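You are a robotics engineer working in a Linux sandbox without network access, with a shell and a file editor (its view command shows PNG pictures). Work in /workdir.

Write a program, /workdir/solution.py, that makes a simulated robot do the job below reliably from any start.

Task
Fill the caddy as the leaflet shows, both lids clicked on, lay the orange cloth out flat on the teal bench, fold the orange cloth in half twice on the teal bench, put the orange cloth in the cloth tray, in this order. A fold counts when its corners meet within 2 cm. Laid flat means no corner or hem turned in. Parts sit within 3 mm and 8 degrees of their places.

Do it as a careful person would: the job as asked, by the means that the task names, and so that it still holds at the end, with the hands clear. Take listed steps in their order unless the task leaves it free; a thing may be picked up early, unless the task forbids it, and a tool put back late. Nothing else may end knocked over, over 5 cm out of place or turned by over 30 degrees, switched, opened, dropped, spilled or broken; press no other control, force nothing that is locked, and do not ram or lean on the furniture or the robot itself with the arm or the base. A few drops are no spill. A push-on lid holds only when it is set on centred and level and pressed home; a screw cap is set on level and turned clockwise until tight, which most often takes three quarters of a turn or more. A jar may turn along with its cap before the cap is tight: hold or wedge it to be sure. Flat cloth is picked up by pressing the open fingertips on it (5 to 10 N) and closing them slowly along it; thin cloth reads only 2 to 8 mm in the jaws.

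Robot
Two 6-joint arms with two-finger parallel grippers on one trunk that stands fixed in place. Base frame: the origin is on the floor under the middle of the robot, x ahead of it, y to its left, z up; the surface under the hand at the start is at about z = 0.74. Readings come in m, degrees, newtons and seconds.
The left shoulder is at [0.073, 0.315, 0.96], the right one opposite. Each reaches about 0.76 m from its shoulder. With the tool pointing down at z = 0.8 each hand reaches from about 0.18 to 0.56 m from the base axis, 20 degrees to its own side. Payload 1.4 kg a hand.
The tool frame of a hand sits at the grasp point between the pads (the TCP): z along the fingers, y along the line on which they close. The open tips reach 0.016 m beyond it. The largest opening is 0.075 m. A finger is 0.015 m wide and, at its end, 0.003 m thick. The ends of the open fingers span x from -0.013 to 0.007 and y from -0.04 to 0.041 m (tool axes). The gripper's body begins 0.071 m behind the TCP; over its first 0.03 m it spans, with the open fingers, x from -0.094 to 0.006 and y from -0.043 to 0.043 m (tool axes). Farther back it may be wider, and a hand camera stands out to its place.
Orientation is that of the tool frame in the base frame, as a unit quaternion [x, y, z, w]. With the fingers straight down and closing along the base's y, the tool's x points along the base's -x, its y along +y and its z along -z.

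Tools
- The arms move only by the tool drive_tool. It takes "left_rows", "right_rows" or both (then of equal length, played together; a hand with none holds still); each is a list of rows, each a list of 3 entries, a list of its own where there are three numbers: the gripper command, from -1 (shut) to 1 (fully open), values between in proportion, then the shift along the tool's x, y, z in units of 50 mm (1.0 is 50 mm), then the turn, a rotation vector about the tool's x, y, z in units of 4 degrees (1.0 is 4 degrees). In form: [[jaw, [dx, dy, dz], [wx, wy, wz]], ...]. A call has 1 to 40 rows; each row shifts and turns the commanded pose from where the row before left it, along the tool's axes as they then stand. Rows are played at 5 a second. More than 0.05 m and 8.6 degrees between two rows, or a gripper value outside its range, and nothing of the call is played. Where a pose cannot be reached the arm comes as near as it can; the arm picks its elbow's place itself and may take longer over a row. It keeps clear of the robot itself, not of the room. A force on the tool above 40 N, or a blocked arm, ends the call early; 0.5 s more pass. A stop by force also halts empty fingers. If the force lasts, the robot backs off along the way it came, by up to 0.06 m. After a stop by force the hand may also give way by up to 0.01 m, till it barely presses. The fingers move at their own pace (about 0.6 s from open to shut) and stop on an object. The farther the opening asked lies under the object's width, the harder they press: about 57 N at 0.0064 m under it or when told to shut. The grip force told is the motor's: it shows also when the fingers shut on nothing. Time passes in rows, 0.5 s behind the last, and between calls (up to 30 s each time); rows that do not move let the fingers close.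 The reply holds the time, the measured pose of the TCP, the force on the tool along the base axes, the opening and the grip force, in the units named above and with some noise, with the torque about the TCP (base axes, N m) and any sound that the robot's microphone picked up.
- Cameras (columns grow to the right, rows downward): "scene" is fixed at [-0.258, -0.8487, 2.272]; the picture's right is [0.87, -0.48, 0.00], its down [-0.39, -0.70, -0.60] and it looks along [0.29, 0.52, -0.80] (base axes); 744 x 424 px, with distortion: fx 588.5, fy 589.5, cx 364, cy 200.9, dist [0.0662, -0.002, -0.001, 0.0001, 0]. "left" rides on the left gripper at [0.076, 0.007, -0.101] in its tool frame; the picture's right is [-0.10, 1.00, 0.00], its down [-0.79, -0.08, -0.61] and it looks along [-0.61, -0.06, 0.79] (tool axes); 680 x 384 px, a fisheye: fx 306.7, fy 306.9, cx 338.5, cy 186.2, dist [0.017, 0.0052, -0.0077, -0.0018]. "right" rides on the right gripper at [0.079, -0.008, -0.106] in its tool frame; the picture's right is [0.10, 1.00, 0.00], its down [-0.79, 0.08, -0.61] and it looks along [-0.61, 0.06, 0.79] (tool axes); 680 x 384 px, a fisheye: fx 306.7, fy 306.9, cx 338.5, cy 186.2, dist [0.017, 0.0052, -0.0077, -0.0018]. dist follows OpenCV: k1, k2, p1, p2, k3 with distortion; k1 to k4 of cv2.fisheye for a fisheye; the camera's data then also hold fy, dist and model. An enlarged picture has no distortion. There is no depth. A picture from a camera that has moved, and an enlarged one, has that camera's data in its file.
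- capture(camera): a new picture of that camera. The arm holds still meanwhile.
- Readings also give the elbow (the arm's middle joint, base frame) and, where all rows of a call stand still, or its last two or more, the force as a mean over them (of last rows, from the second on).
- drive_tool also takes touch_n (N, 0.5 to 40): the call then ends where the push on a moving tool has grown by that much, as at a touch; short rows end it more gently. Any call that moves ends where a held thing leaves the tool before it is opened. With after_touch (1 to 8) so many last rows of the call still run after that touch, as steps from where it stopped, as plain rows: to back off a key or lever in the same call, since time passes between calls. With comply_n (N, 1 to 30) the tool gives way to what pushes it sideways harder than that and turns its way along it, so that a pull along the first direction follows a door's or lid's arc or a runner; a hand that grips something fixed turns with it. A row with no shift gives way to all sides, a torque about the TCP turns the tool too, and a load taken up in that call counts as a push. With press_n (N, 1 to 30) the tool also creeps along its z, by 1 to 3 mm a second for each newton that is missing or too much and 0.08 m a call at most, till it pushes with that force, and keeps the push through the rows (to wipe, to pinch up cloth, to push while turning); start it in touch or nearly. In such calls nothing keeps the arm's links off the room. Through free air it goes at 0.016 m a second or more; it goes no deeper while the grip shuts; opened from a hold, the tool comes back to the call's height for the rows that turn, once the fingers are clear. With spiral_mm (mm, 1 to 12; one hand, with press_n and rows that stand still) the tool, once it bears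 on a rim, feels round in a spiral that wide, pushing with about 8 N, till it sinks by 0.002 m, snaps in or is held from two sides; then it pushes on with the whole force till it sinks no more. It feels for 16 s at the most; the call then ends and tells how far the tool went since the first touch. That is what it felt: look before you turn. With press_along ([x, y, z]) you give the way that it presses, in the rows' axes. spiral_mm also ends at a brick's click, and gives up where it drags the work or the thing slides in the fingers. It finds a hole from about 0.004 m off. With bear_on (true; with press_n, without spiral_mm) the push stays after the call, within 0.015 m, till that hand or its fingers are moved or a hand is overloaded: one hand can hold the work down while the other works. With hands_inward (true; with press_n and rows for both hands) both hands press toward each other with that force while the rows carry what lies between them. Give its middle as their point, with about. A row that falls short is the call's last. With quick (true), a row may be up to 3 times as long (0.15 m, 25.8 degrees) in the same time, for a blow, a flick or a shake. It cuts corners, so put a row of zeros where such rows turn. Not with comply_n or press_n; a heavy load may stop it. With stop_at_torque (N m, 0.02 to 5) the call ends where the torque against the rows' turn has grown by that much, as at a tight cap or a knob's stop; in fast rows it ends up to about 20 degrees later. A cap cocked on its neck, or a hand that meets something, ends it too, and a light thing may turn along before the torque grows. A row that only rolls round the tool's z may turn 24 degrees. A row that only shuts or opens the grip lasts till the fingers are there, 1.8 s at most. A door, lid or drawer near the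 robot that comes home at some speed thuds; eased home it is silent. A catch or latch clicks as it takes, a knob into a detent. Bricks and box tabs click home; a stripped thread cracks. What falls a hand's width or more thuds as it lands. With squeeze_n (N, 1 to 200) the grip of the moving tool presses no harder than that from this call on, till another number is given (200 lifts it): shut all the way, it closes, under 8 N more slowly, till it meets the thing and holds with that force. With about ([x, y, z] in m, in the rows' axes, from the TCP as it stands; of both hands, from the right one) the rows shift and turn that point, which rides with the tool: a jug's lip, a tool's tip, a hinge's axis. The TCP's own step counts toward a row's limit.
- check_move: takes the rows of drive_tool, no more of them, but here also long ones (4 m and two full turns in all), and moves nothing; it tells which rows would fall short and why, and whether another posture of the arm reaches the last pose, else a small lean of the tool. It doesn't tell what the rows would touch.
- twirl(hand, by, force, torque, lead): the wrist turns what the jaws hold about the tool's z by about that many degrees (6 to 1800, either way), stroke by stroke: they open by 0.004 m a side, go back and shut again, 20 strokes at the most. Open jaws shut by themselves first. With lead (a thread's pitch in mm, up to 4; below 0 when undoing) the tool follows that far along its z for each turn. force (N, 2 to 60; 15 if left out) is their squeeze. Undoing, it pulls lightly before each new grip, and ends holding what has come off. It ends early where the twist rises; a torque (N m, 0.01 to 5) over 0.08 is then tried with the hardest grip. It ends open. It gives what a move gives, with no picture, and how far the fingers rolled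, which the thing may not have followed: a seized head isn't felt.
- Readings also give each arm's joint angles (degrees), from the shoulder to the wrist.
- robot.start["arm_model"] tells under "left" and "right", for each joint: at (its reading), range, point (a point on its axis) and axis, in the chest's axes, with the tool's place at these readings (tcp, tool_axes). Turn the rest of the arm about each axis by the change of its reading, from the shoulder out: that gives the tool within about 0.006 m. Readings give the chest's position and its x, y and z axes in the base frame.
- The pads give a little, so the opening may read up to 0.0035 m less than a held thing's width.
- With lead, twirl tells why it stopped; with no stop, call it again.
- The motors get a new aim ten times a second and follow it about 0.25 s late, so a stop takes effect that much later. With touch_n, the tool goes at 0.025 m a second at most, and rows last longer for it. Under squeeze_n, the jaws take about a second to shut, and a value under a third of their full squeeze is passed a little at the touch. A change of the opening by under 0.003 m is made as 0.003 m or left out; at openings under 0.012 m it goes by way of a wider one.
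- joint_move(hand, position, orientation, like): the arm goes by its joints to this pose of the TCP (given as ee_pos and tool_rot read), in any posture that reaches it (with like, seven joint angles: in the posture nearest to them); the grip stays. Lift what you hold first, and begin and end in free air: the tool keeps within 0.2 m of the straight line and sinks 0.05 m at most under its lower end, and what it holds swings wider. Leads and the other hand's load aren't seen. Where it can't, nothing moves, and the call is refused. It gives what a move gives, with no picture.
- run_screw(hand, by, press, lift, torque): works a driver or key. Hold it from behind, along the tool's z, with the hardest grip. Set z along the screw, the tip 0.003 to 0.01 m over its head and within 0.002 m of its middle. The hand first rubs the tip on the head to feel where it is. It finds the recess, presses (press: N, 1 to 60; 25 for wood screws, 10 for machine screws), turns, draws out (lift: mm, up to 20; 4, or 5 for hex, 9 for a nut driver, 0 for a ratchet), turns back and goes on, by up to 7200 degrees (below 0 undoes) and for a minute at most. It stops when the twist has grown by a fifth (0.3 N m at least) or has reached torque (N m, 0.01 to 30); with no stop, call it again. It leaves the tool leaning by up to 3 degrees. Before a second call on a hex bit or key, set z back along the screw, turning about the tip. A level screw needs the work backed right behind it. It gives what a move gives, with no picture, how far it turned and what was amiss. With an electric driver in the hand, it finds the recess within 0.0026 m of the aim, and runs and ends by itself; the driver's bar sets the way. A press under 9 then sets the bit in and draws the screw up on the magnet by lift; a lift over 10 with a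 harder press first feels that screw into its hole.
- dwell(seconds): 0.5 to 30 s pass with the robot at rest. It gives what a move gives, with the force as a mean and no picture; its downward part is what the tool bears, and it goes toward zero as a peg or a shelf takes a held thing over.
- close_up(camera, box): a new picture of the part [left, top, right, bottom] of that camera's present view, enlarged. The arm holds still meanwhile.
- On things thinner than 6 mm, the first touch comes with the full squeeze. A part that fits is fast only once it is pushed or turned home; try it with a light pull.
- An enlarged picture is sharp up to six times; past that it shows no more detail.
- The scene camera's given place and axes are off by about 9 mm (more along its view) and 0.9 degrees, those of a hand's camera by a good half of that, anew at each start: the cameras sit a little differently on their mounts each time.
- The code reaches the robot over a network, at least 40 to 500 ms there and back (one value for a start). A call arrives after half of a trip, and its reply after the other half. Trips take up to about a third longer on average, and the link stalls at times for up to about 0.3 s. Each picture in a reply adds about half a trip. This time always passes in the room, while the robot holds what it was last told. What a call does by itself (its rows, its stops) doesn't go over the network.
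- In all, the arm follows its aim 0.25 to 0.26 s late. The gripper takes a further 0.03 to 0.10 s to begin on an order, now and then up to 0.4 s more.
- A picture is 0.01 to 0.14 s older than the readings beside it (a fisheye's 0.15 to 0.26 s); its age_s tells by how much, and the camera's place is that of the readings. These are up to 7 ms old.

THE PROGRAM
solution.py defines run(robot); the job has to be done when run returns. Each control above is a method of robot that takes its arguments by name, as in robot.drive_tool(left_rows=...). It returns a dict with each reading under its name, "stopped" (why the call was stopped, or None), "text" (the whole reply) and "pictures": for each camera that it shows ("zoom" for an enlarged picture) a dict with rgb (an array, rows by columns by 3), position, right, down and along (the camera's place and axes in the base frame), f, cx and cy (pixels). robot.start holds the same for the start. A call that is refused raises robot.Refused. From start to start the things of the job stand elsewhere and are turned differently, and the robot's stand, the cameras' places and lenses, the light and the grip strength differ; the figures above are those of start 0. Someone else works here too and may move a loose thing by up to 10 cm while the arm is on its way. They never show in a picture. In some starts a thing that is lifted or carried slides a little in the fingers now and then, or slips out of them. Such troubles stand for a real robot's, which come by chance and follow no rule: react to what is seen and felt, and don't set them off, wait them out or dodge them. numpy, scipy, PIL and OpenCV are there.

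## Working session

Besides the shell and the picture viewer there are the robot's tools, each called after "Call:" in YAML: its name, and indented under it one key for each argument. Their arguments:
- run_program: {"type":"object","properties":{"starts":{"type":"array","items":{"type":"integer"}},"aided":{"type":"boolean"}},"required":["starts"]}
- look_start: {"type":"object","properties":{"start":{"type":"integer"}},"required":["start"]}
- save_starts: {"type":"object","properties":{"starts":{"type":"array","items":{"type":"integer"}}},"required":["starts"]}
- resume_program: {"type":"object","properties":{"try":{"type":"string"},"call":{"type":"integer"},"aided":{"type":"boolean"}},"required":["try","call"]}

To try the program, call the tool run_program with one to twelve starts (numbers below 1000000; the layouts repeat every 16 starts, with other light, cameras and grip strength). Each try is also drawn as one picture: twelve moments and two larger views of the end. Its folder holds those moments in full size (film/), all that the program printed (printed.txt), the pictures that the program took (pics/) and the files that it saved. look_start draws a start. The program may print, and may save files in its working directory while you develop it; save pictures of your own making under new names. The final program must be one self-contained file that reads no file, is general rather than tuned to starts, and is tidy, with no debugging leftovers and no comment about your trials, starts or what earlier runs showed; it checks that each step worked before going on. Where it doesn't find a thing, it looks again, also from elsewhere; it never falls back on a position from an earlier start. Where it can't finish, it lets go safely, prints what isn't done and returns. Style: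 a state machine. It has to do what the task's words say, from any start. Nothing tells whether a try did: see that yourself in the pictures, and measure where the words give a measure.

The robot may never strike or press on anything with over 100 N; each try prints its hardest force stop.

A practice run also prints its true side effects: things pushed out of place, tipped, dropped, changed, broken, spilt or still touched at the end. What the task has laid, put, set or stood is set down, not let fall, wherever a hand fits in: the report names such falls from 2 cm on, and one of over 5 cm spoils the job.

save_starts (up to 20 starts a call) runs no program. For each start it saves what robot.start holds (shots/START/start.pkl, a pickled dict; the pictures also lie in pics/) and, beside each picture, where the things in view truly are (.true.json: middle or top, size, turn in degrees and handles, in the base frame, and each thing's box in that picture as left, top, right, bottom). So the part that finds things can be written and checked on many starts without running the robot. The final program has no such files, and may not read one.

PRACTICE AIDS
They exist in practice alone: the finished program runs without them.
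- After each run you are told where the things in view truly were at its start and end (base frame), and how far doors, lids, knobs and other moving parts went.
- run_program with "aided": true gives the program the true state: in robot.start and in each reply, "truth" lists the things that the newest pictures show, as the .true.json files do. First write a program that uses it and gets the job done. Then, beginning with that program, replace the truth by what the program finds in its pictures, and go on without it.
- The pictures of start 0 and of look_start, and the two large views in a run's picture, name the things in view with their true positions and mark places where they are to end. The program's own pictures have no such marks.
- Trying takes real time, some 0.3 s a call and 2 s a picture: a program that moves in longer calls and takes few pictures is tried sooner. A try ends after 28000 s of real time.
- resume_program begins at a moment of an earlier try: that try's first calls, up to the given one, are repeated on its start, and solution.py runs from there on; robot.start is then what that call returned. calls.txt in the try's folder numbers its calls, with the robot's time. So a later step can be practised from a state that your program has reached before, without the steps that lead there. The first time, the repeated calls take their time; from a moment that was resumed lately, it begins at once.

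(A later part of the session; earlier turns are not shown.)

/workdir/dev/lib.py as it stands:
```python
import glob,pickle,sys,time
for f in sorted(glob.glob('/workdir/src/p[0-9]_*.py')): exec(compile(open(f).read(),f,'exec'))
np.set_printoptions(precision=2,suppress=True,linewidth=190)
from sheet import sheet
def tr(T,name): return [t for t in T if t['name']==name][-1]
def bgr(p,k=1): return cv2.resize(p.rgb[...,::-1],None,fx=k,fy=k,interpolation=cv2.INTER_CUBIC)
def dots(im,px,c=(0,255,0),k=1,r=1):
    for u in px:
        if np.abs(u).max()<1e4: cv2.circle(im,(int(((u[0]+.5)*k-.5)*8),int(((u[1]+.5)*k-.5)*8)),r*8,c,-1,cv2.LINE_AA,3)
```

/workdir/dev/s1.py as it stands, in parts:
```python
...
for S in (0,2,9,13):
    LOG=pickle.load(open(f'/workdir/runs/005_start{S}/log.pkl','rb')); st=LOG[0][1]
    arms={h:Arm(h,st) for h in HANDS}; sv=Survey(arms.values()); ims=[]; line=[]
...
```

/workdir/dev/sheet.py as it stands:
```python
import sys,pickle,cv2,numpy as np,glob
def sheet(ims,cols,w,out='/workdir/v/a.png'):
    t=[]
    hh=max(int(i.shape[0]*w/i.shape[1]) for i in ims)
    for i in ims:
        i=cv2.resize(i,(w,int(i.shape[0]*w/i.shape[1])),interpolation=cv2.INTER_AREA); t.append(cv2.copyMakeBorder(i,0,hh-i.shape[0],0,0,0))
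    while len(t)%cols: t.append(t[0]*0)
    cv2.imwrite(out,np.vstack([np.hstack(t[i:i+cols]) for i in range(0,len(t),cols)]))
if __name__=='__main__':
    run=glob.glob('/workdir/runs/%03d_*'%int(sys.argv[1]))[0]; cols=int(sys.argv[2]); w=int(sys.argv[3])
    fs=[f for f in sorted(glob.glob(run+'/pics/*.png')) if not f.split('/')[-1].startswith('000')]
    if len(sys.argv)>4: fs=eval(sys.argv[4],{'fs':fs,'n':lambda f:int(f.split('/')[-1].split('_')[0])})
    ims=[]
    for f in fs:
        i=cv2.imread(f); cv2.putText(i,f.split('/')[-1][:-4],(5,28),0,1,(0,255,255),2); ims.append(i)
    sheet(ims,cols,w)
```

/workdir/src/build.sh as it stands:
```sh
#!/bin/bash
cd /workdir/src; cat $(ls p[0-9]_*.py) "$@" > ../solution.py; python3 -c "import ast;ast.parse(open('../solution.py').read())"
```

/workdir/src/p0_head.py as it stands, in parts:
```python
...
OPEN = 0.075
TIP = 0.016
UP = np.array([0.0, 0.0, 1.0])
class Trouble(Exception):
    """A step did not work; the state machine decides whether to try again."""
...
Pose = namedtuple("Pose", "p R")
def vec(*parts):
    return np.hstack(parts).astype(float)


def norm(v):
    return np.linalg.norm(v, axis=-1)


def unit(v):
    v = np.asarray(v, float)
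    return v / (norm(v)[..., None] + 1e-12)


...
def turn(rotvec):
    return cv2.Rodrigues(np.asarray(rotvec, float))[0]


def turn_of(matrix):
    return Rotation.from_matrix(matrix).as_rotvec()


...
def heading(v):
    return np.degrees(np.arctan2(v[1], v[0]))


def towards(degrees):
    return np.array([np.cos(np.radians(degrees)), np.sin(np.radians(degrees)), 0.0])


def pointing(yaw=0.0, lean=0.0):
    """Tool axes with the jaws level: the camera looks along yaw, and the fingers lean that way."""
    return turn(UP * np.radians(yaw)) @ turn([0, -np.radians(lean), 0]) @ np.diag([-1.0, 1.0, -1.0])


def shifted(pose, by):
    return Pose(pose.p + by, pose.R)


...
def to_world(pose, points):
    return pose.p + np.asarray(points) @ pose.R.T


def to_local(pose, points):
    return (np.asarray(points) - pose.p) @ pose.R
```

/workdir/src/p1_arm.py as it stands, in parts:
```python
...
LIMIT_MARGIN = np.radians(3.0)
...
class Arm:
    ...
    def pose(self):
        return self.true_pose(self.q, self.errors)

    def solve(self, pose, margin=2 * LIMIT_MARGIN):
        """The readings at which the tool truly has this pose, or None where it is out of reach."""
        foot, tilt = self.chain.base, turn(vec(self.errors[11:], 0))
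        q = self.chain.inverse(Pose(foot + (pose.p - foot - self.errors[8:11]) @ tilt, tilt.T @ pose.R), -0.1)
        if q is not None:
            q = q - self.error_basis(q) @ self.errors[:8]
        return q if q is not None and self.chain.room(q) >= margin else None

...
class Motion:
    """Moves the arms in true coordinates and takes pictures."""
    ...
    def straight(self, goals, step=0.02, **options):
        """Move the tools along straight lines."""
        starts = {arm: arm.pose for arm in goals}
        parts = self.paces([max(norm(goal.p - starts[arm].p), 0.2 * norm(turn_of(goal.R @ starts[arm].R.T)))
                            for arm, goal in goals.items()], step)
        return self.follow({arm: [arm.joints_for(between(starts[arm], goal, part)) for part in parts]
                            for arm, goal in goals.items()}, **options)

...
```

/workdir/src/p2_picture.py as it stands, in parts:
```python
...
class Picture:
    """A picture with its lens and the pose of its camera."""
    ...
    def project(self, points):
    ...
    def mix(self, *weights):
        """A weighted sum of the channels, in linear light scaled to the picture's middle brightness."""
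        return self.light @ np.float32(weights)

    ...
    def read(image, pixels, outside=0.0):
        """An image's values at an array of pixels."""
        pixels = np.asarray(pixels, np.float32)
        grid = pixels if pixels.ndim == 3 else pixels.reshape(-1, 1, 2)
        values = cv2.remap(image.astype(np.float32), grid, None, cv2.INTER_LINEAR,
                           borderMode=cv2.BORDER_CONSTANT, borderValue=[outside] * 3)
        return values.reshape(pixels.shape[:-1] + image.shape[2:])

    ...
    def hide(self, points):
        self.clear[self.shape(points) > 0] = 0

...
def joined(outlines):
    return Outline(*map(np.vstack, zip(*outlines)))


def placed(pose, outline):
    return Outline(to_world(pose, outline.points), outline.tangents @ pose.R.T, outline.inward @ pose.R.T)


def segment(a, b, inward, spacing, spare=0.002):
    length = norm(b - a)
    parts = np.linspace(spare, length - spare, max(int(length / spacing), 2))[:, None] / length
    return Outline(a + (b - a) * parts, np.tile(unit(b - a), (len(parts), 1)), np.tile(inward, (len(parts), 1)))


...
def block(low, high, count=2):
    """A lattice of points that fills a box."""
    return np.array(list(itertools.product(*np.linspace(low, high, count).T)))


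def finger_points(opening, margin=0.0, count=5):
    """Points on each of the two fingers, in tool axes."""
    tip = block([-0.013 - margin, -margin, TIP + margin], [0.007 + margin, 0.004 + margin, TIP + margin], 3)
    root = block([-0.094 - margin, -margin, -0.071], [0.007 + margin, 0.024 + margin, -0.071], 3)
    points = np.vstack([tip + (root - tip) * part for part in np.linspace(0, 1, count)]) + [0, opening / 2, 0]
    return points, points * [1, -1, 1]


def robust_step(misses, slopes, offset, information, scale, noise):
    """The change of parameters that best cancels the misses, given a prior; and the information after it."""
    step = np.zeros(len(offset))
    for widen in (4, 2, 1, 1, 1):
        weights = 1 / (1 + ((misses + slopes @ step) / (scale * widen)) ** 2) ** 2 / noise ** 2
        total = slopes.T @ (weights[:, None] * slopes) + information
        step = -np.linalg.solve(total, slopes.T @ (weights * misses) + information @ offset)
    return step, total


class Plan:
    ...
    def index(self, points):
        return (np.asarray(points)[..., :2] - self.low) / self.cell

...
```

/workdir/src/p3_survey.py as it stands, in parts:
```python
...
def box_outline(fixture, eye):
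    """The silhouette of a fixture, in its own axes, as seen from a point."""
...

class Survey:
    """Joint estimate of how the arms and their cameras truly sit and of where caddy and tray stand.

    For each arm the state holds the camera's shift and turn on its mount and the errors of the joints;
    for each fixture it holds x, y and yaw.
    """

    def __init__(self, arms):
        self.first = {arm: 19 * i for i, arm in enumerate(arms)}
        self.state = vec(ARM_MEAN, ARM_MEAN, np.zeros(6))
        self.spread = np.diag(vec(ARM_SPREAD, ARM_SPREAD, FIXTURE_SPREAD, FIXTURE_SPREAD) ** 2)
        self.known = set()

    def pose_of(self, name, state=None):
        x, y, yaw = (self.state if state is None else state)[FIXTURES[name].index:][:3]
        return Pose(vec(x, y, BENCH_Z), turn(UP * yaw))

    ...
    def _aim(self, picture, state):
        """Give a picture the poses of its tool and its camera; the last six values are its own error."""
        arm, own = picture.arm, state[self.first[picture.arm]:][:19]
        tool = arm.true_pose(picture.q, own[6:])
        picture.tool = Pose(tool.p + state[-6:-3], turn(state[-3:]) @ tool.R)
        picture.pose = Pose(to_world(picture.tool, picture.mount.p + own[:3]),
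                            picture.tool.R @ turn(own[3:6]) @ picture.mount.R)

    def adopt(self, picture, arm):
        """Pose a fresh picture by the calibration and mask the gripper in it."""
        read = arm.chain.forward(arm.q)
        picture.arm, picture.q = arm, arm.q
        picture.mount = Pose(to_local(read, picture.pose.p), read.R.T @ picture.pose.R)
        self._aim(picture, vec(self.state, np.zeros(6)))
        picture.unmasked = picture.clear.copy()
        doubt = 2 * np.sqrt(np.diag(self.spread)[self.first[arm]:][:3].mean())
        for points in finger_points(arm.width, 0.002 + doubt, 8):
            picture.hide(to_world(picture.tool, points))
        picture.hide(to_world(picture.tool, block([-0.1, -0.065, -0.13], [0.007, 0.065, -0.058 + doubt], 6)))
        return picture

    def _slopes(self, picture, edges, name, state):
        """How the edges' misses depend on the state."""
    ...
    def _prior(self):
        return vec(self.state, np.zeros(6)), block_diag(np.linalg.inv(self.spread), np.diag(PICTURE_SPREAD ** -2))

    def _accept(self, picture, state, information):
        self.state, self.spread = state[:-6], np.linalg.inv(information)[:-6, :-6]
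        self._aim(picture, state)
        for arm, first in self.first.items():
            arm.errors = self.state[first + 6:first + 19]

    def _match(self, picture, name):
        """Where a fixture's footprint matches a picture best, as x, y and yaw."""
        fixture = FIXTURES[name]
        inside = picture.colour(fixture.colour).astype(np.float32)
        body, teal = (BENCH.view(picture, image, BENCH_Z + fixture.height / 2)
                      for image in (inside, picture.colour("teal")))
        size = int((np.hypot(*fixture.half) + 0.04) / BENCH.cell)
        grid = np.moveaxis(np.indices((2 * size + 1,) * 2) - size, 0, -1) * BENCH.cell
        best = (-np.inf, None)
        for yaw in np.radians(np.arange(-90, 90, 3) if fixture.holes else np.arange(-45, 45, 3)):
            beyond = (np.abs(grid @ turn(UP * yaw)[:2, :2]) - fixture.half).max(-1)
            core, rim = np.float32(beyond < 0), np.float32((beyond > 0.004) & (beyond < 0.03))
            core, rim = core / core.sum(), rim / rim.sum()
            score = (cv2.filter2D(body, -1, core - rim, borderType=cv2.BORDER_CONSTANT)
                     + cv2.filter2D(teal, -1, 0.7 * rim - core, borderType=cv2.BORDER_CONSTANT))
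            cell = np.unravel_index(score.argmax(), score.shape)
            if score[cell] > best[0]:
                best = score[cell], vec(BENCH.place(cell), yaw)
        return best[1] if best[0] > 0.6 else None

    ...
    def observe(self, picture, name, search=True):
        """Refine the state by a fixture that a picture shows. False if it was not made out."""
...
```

```bash
cd /workdir/src; sed -i 's/^TIP = 0.016/TIP = 0.015/' p0_head.py; python3 - <<'E'
s=open('p3_survey.py').read()
s=s.replace('''class Survey:''','''def finger_outline():
    """The silhouette of the open fingers from the hand's camera, in tool axes."""
    pad = OPEN / 2
    corners = np.array([(-0.038, pad, -0.0297), (-0.0072, pad, TIP), (0.006, pad, TIP), (0.006, 0.0404, TIP),
                        (0.006, 0.0452, -0.012), (0.006, 0.0567, -0.0397)])
    inward = np.array([(1, 0, 0), (0, 0, -1), (0, 0, -1), (0, -1, 0), (0, -1, 0)], float)
    return joined([segment(a * mirror, b * mirror, way * mirror, 0.0015, 0.001)
                   for mirror in ([1, 1, 1], [1, -1, 1]) for a, b, way in zip(corners, corners[1:], inward)])


class Survey:''')
s=s.replace('''    def _match(self''','''    def observe_fingers(self, picture):
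        """Refine a camera's place on its mount by the open fingers. False if they were not made out."""
        mean, information = self._prior()
        state, green, picture.clear = mean.copy(), np.sqrt(picture.mix(0, 100, 0)), picture.unmasked
        for reach in (40, 25, 15, 9, 5, 3, 2, 1.5):
            self._aim(picture, state)
            edges = picture.edges(green, placed(picture.tool, finger_outline()), reach, 3)
            slopes = self._slopes(picture, edges, None, state)
            step, total = robust_step(edges.misses, slopes, state - mean, information, reach / 3, 0.4 * reach)
            state += step
        found = np.sum(np.abs(edges.misses + slopes @ step) < 0.6) > 0.75 * len(finger_outline().points)
        self._accept(picture, *((state, total) if found else (mean, information)))
        self._mask(picture)
        return found

    def _match(self''')
s=s.replace('''        picture.unmasked = picture.clear.copy()
        doubt = 2 * np.sqrt(np.diag(self.spread)[self.first[arm]:][:3].mean())
        for points in finger_points(arm.width, 0.002 + doubt, 8):
            picture.hide(to_world(picture.tool, points))
        picture.hide(to_world(picture.tool, block([-0.1, -0.065, -0.13], [0.007, 0.065, -0.058 + doubt], 6)))
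        return picture
''','''        picture.unmasked, picture.opening = picture.clear, arm.width
        self._mask(picture)
        return picture

    def _mask(self, picture):
        picture.clear = picture.unmasked.copy()
        doubt = np.sqrt(np.diag(self.spread)[self.first[picture.arm]:][:3].mean())
        for points in finger_points(picture.opening, 0.001 + doubt):
            for part in (points[:18], points[9:]):
                picture.hide(to_world(picture.tool, part))
        picture.hide(to_world(picture.tool, block([-0.1, -0.06, -0.13], [0.007, 0.06, -0.062 + doubt], 6)))
''')
s=s.replace("green, picture.clear = mean.copy(), np.sqrt(picture.mix(0, 100, 0))","green, picture.clear = mean.copy(), picture.mix(0, 1, 0)")
s=s.replace('''            arm.errors = self.state[first + 6:first + 15]''','XX').replace('''            arm.errors = self.state[first + 6:first + 19]''','''            arm.errors, arm.mount_error = self.state[first + 6:first + 19], self.state[first:first + 6]''')
s=s.replace("self.known = set()","self.known = set()\n        self._share()").replace('''        self._aim(picture, state)
        for arm, first in self.first.items():''','''        self._aim(picture, state)
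        self._share()

    def _share(self):
        for arm, first in self.first.items():''')
s=s.replace("arm.errors, arm.mount_error = self.state[first + 6:first + 19], self.state[first:first + 6]","arm.errors = self.state[first + 6:first + 19]")
open('p3_survey.py','w').write(s)
s=open('p2_picture.py').read()
a=s.index('def finger_points'); b=s.index('def robust_step')
s=s[:a]+'''def finger_points(opening, margin=0.0):
    """Points on each of the two fingers, in tool axes: slices of nine from the tip to the root."""
    slices = ((TIP + margin, -0.007, 0.003), (-0.012, -0.026, 0.008), (-0.03, -0.039, 0.015), (-0.05, -0.06, 0.024),
              (-0.071, -0.094, 0.026))
    points = np.vstack([np.unique(block([back - margin, -margin, z], [0.006 + margin, thick + margin, z], 3), axis=0)
                        for z, back, thick in slices]) + [0, opening / 2, 0]
    return points, points * [1, -1, 1]


'''+s[b:]
open('p2_picture.py','w').write(s)
E
cat > p4_hands.py <<'E'


# ------------------------------------------------------------ looking and going

CRUISE = 0.95
VIEWS = ((0, 0, 0, 0.36), (-50, 10, 15, 0.30), (45, 25, -15, 0.33), (-20, 35, 0, 0.40), (25, -8, 20, 0.30),
         (-75, 0, -15, 0.33), (70, 5, 10, 0.32))


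class Hands(Motion):
    """Motion that is guided by the hand cameras."""

    def __init__(self, robot):
        super().__init__(robot)
        self.survey = Survey(self.arms.values())
        self.left, self.right = self.arms["left"], self.arms["right"]

    def look(self, arm, box=None, fixtures=(), search=False):
        """A posed picture; the named fixtures in it refine the calibration."""
        picture = self.survey.adopt(self.picture(arm.name, box), arm)
        picture.shows = [name for name in fixtures if self.survey.observe(picture, name, search)]
        return picture

    @staticmethod
    def viewing(arm, target, rot, distance, down=17.0, aside=0.0):
        """The tool's pose from which a target shows at these angles from the fingers' direction."""
        sight = unit(vec(-np.tan(np.radians(down)), np.tan(np.radians(aside)), 1))
        return Pose(target - rot @ (sight * distance + arm.mount.p), rot)

    @staticmethod
    def bearing(arm, point):
        return heading(point - arm.chain.base)

    def raised(self, arm, pose, height):
        """A reachable pose at least this high, over or else behind the given one."""
        lifted = shifted(pose, UP * max(height - pose.p[2], 0))
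        yaw = self.bearing(arm, pose.p)
        for back, lean in itertools.product((0, 0.03, 0.06, 0.1, 0.15), (0, 8, 16, 25)):
            goal = Pose(lifted.p - towards(yaw) * back, turn(towards(yaw - 90) * np.radians(lean)) @ pose.R)
            if arm.solve(goal, LIMIT_MARGIN) is not None:
                return goal
        raise Trouble(f"the {arm.name} hand has no room above {np.round(pose.p, 3)}")

    def travel(self, goals, height=CRUISE, **options):
        """Go up, across and down to the goals."""
        ups = {arm: self.raised(arm, arm.pose, height) for arm in goals if arm.pose.p[2] < height - 0.02}
        overs = {arm: self.raised(arm, goal, height) for arm, goal in goals.items()}
        low = any(goal.p[2] < height for goal in goals.values())
        if not ((not ups or self.straight(ups, 0.025)) and self.swing(overs, **({} if low else options))
                and (not low or self.straight(goals, 0.025, **options))):
            raise Trouble(f"a move was stopped: {self.reply['stopped']}")

    def park(self, *arms):
        """Take hands back to their own side, high over the bench's front edge."""
        goals = {}
        for arm in arms:
            yaw = np.sign(arm.chain.base[1]) * 25
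            goals[arm] = Pose(vec(arm.chain.base[:2], 1.0) + towards(yaw) * 0.24, pointing(yaw))
        self.travel(goals, jaws=OPEN)

    def find_fixtures(self):
        """Look about until each hand has seen its own fingers and the fixture on its side."""
        wanted = {self.left: "caddy", self.right: "tray"}
        blind = set(wanted)
        for aside, out, yaw in ((0, 0.22, 0), (0.1, 0.22, 25), (-0.1, 0.22, -25), (0, 0.3, 0), (0.1, 0.27, -40),
                                (-0.1, 0.27, 40), (0, 0.18, 50), (0, 0.18, -50)):
            arms = [arm for arm, name in wanted.items() if arm in blind or name not in self.survey.known]
            if not arms:
                return
            self.travel({arm: Pose(vec(arm.chain.base[:2] + [out, aside], 1.0), pointing(yaw, 8)) for arm in arms},
                        jaws=OPEN, rest=1)
            for arm in arms:
                picture = self.look(arm)
                if arm in blind and self.survey.observe_fingers(picture):
                    blind.remove(arm)
                self.survey.observe(picture, wanted[arm])
        if len(self.survey.known) < len(wanted):
            raise Trouble("the caddy or the tray was not found")

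    def calibrate(self):
        """Look at the fixtures from many sides, which tells how the arms truly stand."""
        own = {self.left: "caddy", self.right: "tray"}
        for swing, lean, roll, distance in VIEWS:
            goals = {}
            for arm, name in own.items():
                target, tray = self.survey.pose_of(name).p, name == "tray"
                yaw = self.bearing(arm, target) + swing * np.sign(arm.chain.base[1])
                for more, farther, down in itertools.product((0, 10, 20), (0, 0.04, -0.03), (17, 24)):
                    goal = self.viewing(arm, target, turn(towards(yaw) * np.radians(roll)) @ pointing(yaw, lean + more),
                                        distance + farther + 0.04 * tray, down + 6 * tray)
                    if arm.solve(goal) is not None and goal.p[2] > 0.9 and goal.p[0] > 0.16:
                        goals[arm] = goal
                        break
            if goals:
                self.travel(goals, 0.9, rest=1)
            for arm in goals:
                self.look(arm, fixtures=[own[arm]], search=True)
        for arm, other in ((self.left, self.right), (self.right, self.left)):
            self.park(other)
            self.look_across(arm, own[other])
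        self.park(self.right)

    def look_across(self, arm, name):
        """Look at the other hand's fixture, which ties the two arms' calibrations together."""
        target, side = self.survey.pose_of(name).p, np.sign(arm.chain.base[1])
        for spot in ((0.33, 0.02 * side), (0.42, 0.08 * side), (0.25, 0.0)):
            yaw = heading(target - vec(spot, 0))
            goal = Pose(vec(spot, 1.02), pointing(yaw, 25))
            if arm.solve(goal) is not None:
                self.travel({arm: goal}, rest=1)
                if self.look(arm, fixtures=[name], search=True).shows:
                    return
E
cat > dbg.py <<'E'


import pickle as _pk, time as _tm, os as _os, traceback as _tb
LOG = []
def log(*a):
    LOG.append(a)
def say(*a):
    LOG.append(('say', ' '.join(np.array2string(x, precision=4, suppress_small=True, max_line_width=200) if isinstance(x, np.ndarray) else (f'{x:.4f}' if isinstance(x, float) else str(x)) for x in a)))
def dump():
    _pk.dump(LOG, open('log.pkl', 'wb'))
    open('say.txt', 'w').write('\n'.join(e[1] for e in LOG if e[0] == 'say')+'\n')
_call = Motion.call
def _logged(self, control, **arguments):
    r = _call(self, control, **arguments)
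    self.calls = getattr(self, 'calls', 0) + 1
    if r.get('truth'): self.truth = {**getattr(self,'truth',{}), **{t['name']: t for t in r['truth']}}
    LOG.append(('call', self.calls, control, arguments, r))
    return r
Motion.call = _logged
_look = Hands.look
def _looked(self, arm, *a, **k):
    p = _look(self, arm, *a, **k)
    LOG.append(('look', self.calls, arm.name, tuple(p.pose), tuple(p.tool), p.opening, self.survey.state.copy()))
    return p
Hands.look = _looked
def truth(m, name):
    return {**{t['name']: t for t in m.robot.start.get('truth', [])}, **getattr(m, 'truth', {})}[name]
def gauge(m):
    return vec((m.survey.pose_of('caddy').p[:2] - truth(m, 'cleaning caddy')['centre'][:2] + m.survey.pose_of('tray').p[:2] - truth(m, 'cloth tray')['centre'][:2]) / 2, 0)
class _P(_pk.Pickler):
    def persistent_id(self, o):
        if o is _ROBOT[0]: return 'robot'
        if isinstance(o, type) and globals().get(o.__name__) is o and o.__module__ == __name__: return 'class:' + o.__name__
class _U(_pk.Unpickler):
    def persistent_load(self, i): return _ROBOT[0] if i == 'robot' else globals()[i[6:]]
_ROBOT = [None]
def checkpoint(m, obj=None, tag=''):
    say('checkpoint', m.calls, tag, 't=%.0f' % m.reply['time_s'])
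    reply, m.reply = m.reply, {k: v for k, v in m.reply.items() if k != 'pictures'}
    _P(open('ck%d.pkl' % m.calls, 'wb')).dump(obj or m); m.reply = reply
def restore(path):
    return _U(open(path, 'rb')).load()
def guarded(robot, work):
    _ROBOT[0] = robot
    try: work(robot)
    except Exception: say(_tb.format_exc()); print(_tb.format_exc()[-900:])
    finally: dump()
E
cat > t3.py <<'E'
def run(robot): guarded(robot, work)
def work(robot):
    m=Hands(robot); log('start',robot.start); S=m.survey
    _o=S.observe
    def ob(p,n,*a):
        pre=p.pose; ok=_o(p,n,*a); say(m.calls,p.arm.name,n,ok,'%.1f/%.2f'%(norm(p.pose.p-pre.p)*1e3,np.degrees(norm(turn_of(p.pose.R@pre.R.T))))); return ok
    S.observe=ob
    m.find_fixtures(); m.calibrate(); del S.observe
    for f in (0,19): say((S.state[f:f+19]*vec([1e3]*3,[57.3]*11,[1e3]*3,57.3,57.3)).round(1))
    say('caddy',(S.pose_of('caddy').p-truth(m,'cleaning caddy')['centre'])[:2]*1e3,'tray',(S.pose_of('tray').p-truth(m,'cloth tray')['centre'])[:2]*1e3,np.degrees(S.state[[40,43]]))
    checkpoint(m)
E
./build.sh dbg.py t3.py
```

```text
(no output)
```

Call:
run_program:
  starts: [4,2,0,13]
  aided: true

```text
start 4: the program ran to its end; ended at 67 s after 30 calls; force stops 0; side effects: none; picture: runs/009_start4/film.png
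truly, at the start (base frame, m): blue pump dispenser middle [0.353, 0.221, 0.777], turned -99.0 degrees; white swab tube middle [0.337, 0.405, 0.779], turned -62.0 degrees; yellow cleaner dropper middle [0.336, 0.497, 0.785], turned -129.0 degrees; red dust blower middle [0.235, 0.38, 0.79], turned -4.0 degrees; steel dispenser lid middle [0.251, 0.295, 0.747], turned -146.0 degrees; green tube lid middle [0.488, 0.452, 0.747], turned 153.0 degrees; orange cloth middle [0.409, -0.073, 0.757], its own corners [[0.433, -0.067, 0.741], [0.447, -0.13, 0.74], [0.293, -0.056, 0.741], [0.367, 0.072, 0.742]], 31% lying open; teal bench top [0.49, 0.05, 0.74], turned -90.0 degrees; cloth tray top [0.385, -0.35, 0.744], turned -90.0 degrees; cleaning caddy middle [0.485, 0.31, 0.753], turned -90.0 degrees; cloth tray middle [0.385, -0.35, 0.752], turned -90.0 degrees; leaflet middle [0.649, 0.372, 0.873], turned -93.0 degrees
truly, at the end (base frame, m): blue pump dispenser middle [0.353, 0.221, 0.777], turned -99.0 degrees; white swab tube middle [0.337, 0.405, 0.779], turned -62.0 degrees; yellow cleaner dropper middle [0.336, 0.497, 0.785], turned -129.0 degrees; red dust blower middle [0.235, 0.38, 0.79], turned -4.0 degrees; steel dispenser lid middle [0.251, 0.295, 0.747], turned -146.0 degrees; green tube lid middle [0.488, 0.452, 0.747], turned 153.0 degrees; orange cloth middle [0.409, -0.073, 0.757], its own corners [[0.433, -0.067, 0.741], [0.447, -0.13, 0.74], [0.293, -0.056, 0.741], [0.367, 0.072, 0.742]], 31% lying open; teal bench top [0.49, 0.05, 0.74], turned -90.0 degrees; cloth tray top [0.385, -0.35, 0.744], turned -90.0 degrees; cloth tray middle [0.385, -0.35, 0.752], turned -90.0 degrees; cleaning caddy middle [0.485, 0.31, 0.753], turned -90.0 degrees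; leaflet middle [0.649, 0.372, 0.873], turned -93.0 degrees

start 2: the program ran to its end; ended at 66 s after 32 calls; force stops 0; side effects: none; picture: runs/009_start2/film.png
truly, at the start (base frame, m): blue pump dispenser middle [0.413, 0.322, 0.777], turned -68.0 degrees; white swab tube middle [0.389, 0.248, 0.779], turned -22.0 degrees; yellow cleaner dropper middle [0.452, 0.469, 0.785], turned -152.0 degrees; red dust blower middle [0.48, 0.157, 0.79], turned -32.0 degrees; steel dispenser lid middle [0.352, 0.42, 0.747], turned -159.0 degrees; green tube lid middle [0.309, 0.345, 0.747], turned 142.0 degrees; orange cloth middle [0.433, -0.058, 0.758], its own corners [[0.456, -0.034, 0.741], [0.484, -0.102, 0.741], [0.317, -0.062, 0.741], [0.383, 0.083, 0.742]], 31% lying open; teal bench top [0.54, 0.05, 0.74], turned -90.0 degrees; cloth tray top [0.435, -0.35, 0.744], turned -90.0 degrees; cleaning caddy middle [0.535, 0.31, 0.753], turned -90.0 degrees; cloth tray middle [0.435, -0.35, 0.752], turned -90.0 degrees; leaflet middle [0.71, 0.327, 0.873], turned -91.0 degrees
truly, at the end (base frame, m): blue pump dispenser middle [0.413, 0.322, 0.777], turned -68.0 degrees; white swab tube middle [0.389, 0.248, 0.779], turned -22.0 degrees; yellow cleaner dropper middle [0.452, 0.469, 0.785], turned -152.0 degrees; red dust blower middle [0.48, 0.157, 0.79], turned -32.0 degrees; steel dispenser lid middle [0.352, 0.42, 0.747], turned -159.0 degrees; green tube lid middle [0.309, 0.345, 0.747], turned 142.0 degrees; orange cloth middle [0.433, -0.058, 0.758], its own corners [[0.456, -0.034, 0.741], [0.484, -0.102, 0.741], [0.317, -0.062, 0.741], [0.383, 0.083, 0.742]], 31% lying open; teal bench top [0.54, 0.05, 0.74], turned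 -90.0 degrees; cloth tray top [0.435, -0.35, 0.744], turned -90.0 degrees; cloth tray middle [0.435, -0.35, 0.752], turned -90.0 degrees; cleaning caddy middle [0.535, 0.31, 0.753], turned -90.0 degrees; leaflet middle [0.71, 0.327, 0.873], turned -91.0 degrees

start 0: the program ran to its end; ended at 65 s after 30 calls; force stops 0; side effects: none; picture: runs/009_start0/film.png
truly, at the start (base frame, m): blue pump dispenser middle [0.301, 0.291, 0.777], turned 115.0 degrees; white swab tube middle [0.367, 0.352, 0.779], turned 116.0 degrees; yellow cleaner dropper middle [0.385, 0.423, 0.785], turned -160.0 degrees; red dust blower middle [0.371, 0.285, 0.79], turned 88.0 degrees; steel dispenser lid middle [0.235, 0.328, 0.747], turned -95.0 degrees; green tube lid middle [0.36, 0.19, 0.747], turned -172.0 degrees; orange cloth middle [0.378, -0.047, 0.756], its own corners [[0.403, -0.012, 0.741], [0.451, -0.062, 0.741], [0.28, -0.117, 0.741], [0.263, 0.033, 0.743]], 31% lying open; teal bench top [0.49, 0.1, 0.74], turned -90.0 degrees; cloth tray top [0.385, -0.3, 0.744], turned -90.0 degrees; cleaning caddy middle [0.485, 0.36, 0.753], turned -90.0 degrees; cloth tray middle [0.385, -0.3, 0.752], turned -90.0 degrees
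truly, at the end (base frame, m): blue pump dispenser middle [0.301, 0.291, 0.777], turned 115.0 degrees; white swab tube middle [0.367, 0.352, 0.779], turned 116.0 degrees; yellow cleaner dropper middle [0.385, 0.423, 0.785], turned -160.0 degrees; red dust blower middle [0.371, 0.285, 0.79], turned 88.0 degrees; steel dispenser lid middle [0.235, 0.328, 0.747], turned -95.0 degrees; green tube lid middle [0.36, 0.19, 0.747], turned -172.0 degrees; orange cloth middle [0.378, -0.047, 0.756], its own corners [[0.403, -0.012, 0.741], [0.451, -0.062, 0.741], [0.28, -0.117, 0.741], [0.263, 0.033, 0.743]], 31% lying open; teal bench top [0.49, 0.1, 0.74], turned -90.0 degrees; cloth tray top [0.385, -0.3, 0.744], turned -90.0 degrees; cloth tray middle [0.385, -0.3, 0.752], turned -90.0 degrees; cleaning caddy middle [0.485, 0.36, 0.753], turned -90.0 degrees; leaflet middle [0.657, 0.419, 0.873], turned -84.0 degrees

start 13: the program ran to its end; ended at 70 s after 30 calls; force stops 0; side effects: none; picture: runs/009_start13/film.png
truly, at the start (base frame, m): blue pump dispenser middle [0.263, 0.338, 0.777], turned -93.0 degrees; white swab tube middle [0.331, 0.197, 0.779], turned 113.0 degrees; yellow cleaner dropper middle [0.427, 0.521, 0.785], turned 60.0 degrees; red dust blower middle [0.327, 0.395, 0.79], turned 13.0 degrees; steel dispenser lid middle [0.269, 0.251, 0.747], turned 61.0 degrees; green tube lid middle [0.214, 0.118, 0.747], turned -151.0 degrees; orange cloth middle [0.417, 0.025, 0.759], its own corners [[0.458, 0.048, 0.741], [0.475, -0.031, 0.741], [0.311, 0.048, 0.741], [0.368, 0.17, 0.742]], 31% lying open; teal bench top [0.44, 0.1, 0.74], turned -90.0 degrees; cloth tray top [0.335, -0.3, 0.744], turned -90.0 degrees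; cleaning caddy middle [0.435, 0.36, 0.753], turned -90.0 degrees; cloth tray middle [0.335, -0.3, 0.752], turned -90.0 degrees; leaflet middle [0.605, 0.484, 0.873], turned -91.0 degrees
truly, at the end (base frame, m): blue pump dispenser middle [0.263, 0.338, 0.777], turned -93.0 degrees; white swab tube middle [0.331, 0.197, 0.779], turned 113.0 degrees; yellow cleaner dropper middle [0.427, 0.521, 0.785], turned 60.0 degrees; red dust blower middle [0.327, 0.395, 0.79], turned 13.0 degrees; steel dispenser lid middle [0.269, 0.251, 0.747], turned 61.0 degrees; green tube lid middle [0.214, 0.118, 0.747], turned -151.0 degrees; orange cloth middle [0.417, 0.025, 0.759], its own corners [[0.458, 0.048, 0.741], [0.475, -0.031, 0.741], [0.311, 0.048, 0.741], [0.368, 0.17, 0.742]], 31% lying open; teal bench top [0.44, 0.1, 0.74], turned -90.0 degrees; cloth tray top [0.335, -0.3, 0.744], turned -90.0 degrees; cloth tray middle [0.335, -0.3, 0.752], turned -90.0 degrees; cleaning caddy middle [0.435, 0.36, 0.753], turned -90.0 degrees; leaflet middle [0.605, 0.484, 0.873], turned -91.0 degrees
```

```bash
cd /workdir; for s in 4 2 0 13; do echo "== $s"; grep -v '^[0-9]* \(left\|right\)' runs/009_start$s/say.txt; grep '^[0-9]* \(left\|right\)' runs/009_start$s/say.txt | awk '{printf "%s%s%s:%s ", substr($2,1,1),substr($3,1,1),substr($4,1,1),$5}'; echo; done
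cat > dev/show.py <<'E'
from lib import *
def load(run,start=None):
    d=glob.glob('/workdir/runs/%03d_start%s'%(run,'*' if start is None else start))[0]
    LOG=pickle.load(open(d+'/log.pkl','rb')); calls={e[1]:e for e in LOG if e[0]=='call'}; P={}
    for e in LOG:
        if e[0]=='look':
            r=calls[e[1]][4]; p=Picture(list(r['pictures'].values())[0]); p.pose=Pose(*e[3]); p.tool=Pose(*e[4]); p.opening=e[5]; p.state=e[6]; p.hand=e[2]; p.truth={t['name']:t for t in r.get('truth',[])}
            p.unmasked=p.clear.copy()
            for pts in finger_points(p.opening,.002):
                for part in (pts[:18],pts[9:]): p.hide(to_world(p.tool,part))
            p.hide(to_world(p.tool, block([-0.1, -0.06, -0.13], [0.007, 0.06, -0.061], 6)))
            P[e[1]]=p
    return LOG,calls,P
if __name__=='__main__':
    LOG,calls,P=load(int(sys.argv[1]),sys.argv[2]); ims=[]
    for n,p in P.items():
        im=bgr(p); im[p.clear==0]//=2; sv=Survey([]); sv.state=p.state
        for name in FIXTURES:
            po=sv.pose_of(name); dots(im,p.project(placed(po,box_outline(FIXTURES[name],to_local(po,p.pose.p))).points),(0,0,255))
        cv2.putText(im,str(n),(5,28),0,1,(0,255,255),2); ims.append(im)
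    sheet(ims,4,450)
E
cd dev; python3 show.py 9 13
```

```text
== 4
[ 6.2  2.6 -7.2 -0.2 -0.3 -0.2  0.2  0.3  0.1 -0.2  0.5 -0.7  4.5 -0.2  5.  -1.9  0.6  0.4 -0.8]
[-8.8  1.1  7.  -0.3  0.   0.2  0.3  0.7 -2.  -0.5  2.5 -0.2  4.7 -0.2 -6.4  2.3 -4.2  0.2 -0.5]
caddy [ 0.1902 -0.7299] tray [-2.1863 -1.7954] [0.1125 0.0492]
checkpoint 30  t=66
lcT:1.4/1.32 rtT:3.5/2.83 lcT:3.3/0.34 rtT:3.1/1.22 lcT:1.3/0.46 rtT:3.2/0.87 lcT:0.8/0.59 rtT:1.3/1.10 lcT:0.9/0.65 rtT:3.3/0.52 lcT:0.8/0.22 rtT:0.9/0.24 rtT:0.7/0.30 rtT:0.6/0.39 ltT:5.5/0.91 rcT:2.2/0.64 
== 2
[  3.1  -0.6  -4.4  -0.2   0.3  -0.2  -0.5  -0.5   3.4   7.2  -1.6  -1.  -17.4  -0.5   9.9  -1.7  -6.   -1.    0.3]
[  5.1   6.5  -3.5  -0.1  -0.3  -0.1   0.1   0.5  -1.5   2.3   0.7  -0.8   6.3  -0.1 -13.6   3.6  -1.    0.   -0.2]
caddy [-27.7059   4.3634] tray [-27.6662   6.7858] [360.1254  -1.5225]
checkpoint 32  t=66
lcT:13.7/4.41 rtT:5.7/1.86 lcF:0.0/0.00 lcT:41.8/3.08 rtT:2.3/0.36 lcF:0.0/0.00 rtT:5.5/0.78 lcF:0.0/0.00 rtT:2.4/0.61 lcT:19.7/5.25 rtT:5.6/0.34 lcT:5.8/2.44 rtT:1.4/0.18 rtT:0.9/0.68 rtT:0.9/0.46 ltT:9.5/3.45 rcT:17.3/0.37 
== 0
[ 10.3  -2.  -15.9  -0.    0.4   0.1   0.    0.7  -0.3  -1.4   0.4   0.7   5.2  -0.5   3.1   1.4   1.7   0.1  -0.9]
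[-0.1  2.  -0.6 -0.1  0.1 -0.2  0.1  1.  -1.5 -3.1 -0.3  1.4  4.3 -0.4 -8.8 -1.9 -0.5  0.1 -0.6]
caddy [3.5087 1.3923] tray [4.5149 1.6452] [-0.1594 -0.1857]
checkpoint 30  t=65
lcT:1.1/1.41 rtT:6.3/4.17 lcT:5.3/2.03 rtT:3.7/1.75 lcT:1.6/0.39 rtT:3.2/0.63 lcT:1.3/0.45 rtT:1.2/0.77 lcT:0.8/0.61 rtT:0.2/0.21 lcT:0.8/0.28 rtT:2.7/0.14 rtT:2.8/0.84 rtT:0.8/0.31 ltT:5.9/1.27 rcT:5.2/1.15 
== 13
[ 6.5 -3.2  0.3 -0.1  0.   0.3 -0.   0.8 -0.4 -0.6 -0.2  2.4  4.3 -0.4  5.8  2.3 -0.5  0.2 -1.2]
[ -0.9   1.4   6.7  -0.6   0.    0.3   0.1   1.1  -1.   -3.9  -0.1  -0.6   2.7  -0.4 -10.7  -2.4  -1.1   0.   -0.8]
caddy [4.8721 0.974 ] tray [ 4.8515 -0.3409] [0.0975 0.0463]
checkpoint 30  t=70
lcT:2.8/1.47 rtT:8.0/4.65 lcT:5.9/2.01 rtT:1.9/0.68 lcT:0.8/0.25 rtT:4.6/0.95 lcT:0.5/0.05 rtT:1.0/0.59 lcT:1.8/1.21 lcT:0.9/0.13 rtT:2.2/0.60 rtT:1.3/0.70 lcT:1.6/0.25 rtT:1.6/0.40 ltT:7.4/1.18 rcT:4.3/1.02 
```

View /workdir/v/a.png

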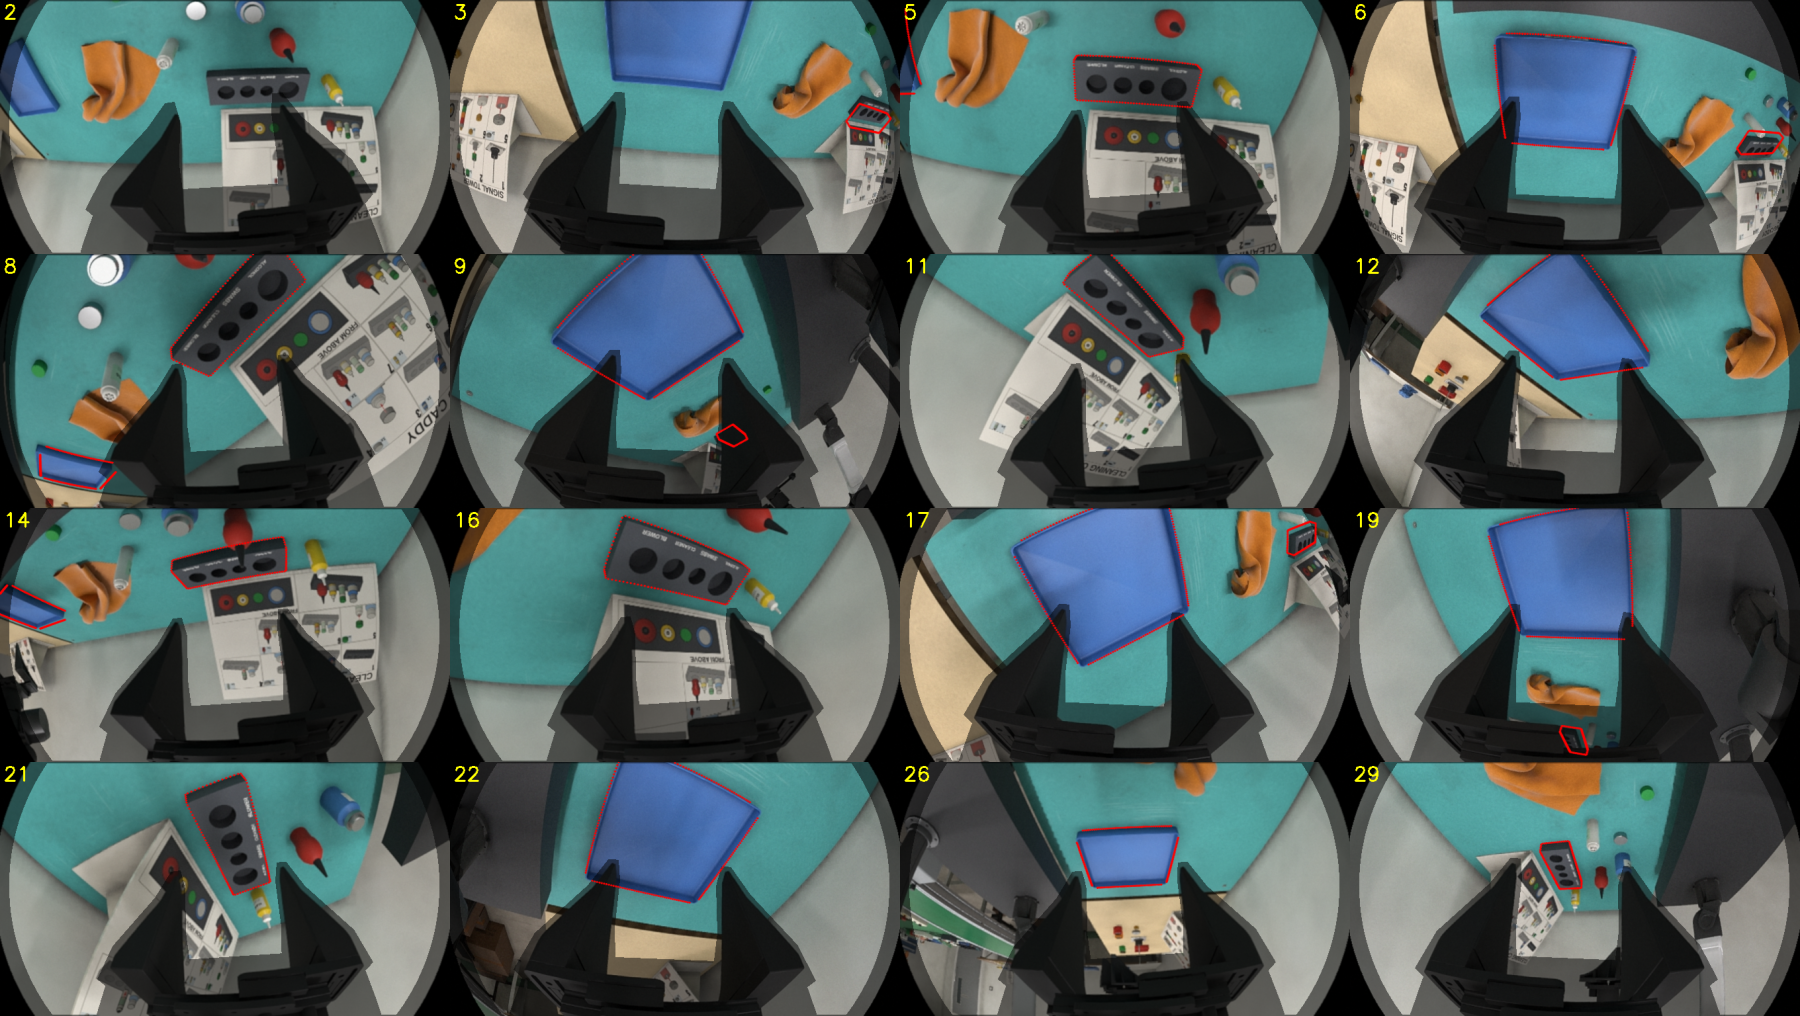

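```bash
cd /workdir/dev; python3 - <<'E'
from show import *
LOG,calls,P=load(9,2); ims=[]
for n,p in P.items():
    if p.hand!='left': continue
    im=bgr(p); im[p.clear==0]//=2; sv=Survey([]); sv.state=p.state
    po=sv.pose_of('caddy'); dots(im,p.project(placed(po,box_outline(FIXTURES['caddy'],to_local(po,p.pose.p))).points),(0,0,255))
    cv2.putText(im,str(n),(5,28),0,1,(0,255,255),2); ims.append(im[:260])
sheet(ims[:6],2,800)
E
```

```text
(no output)
```

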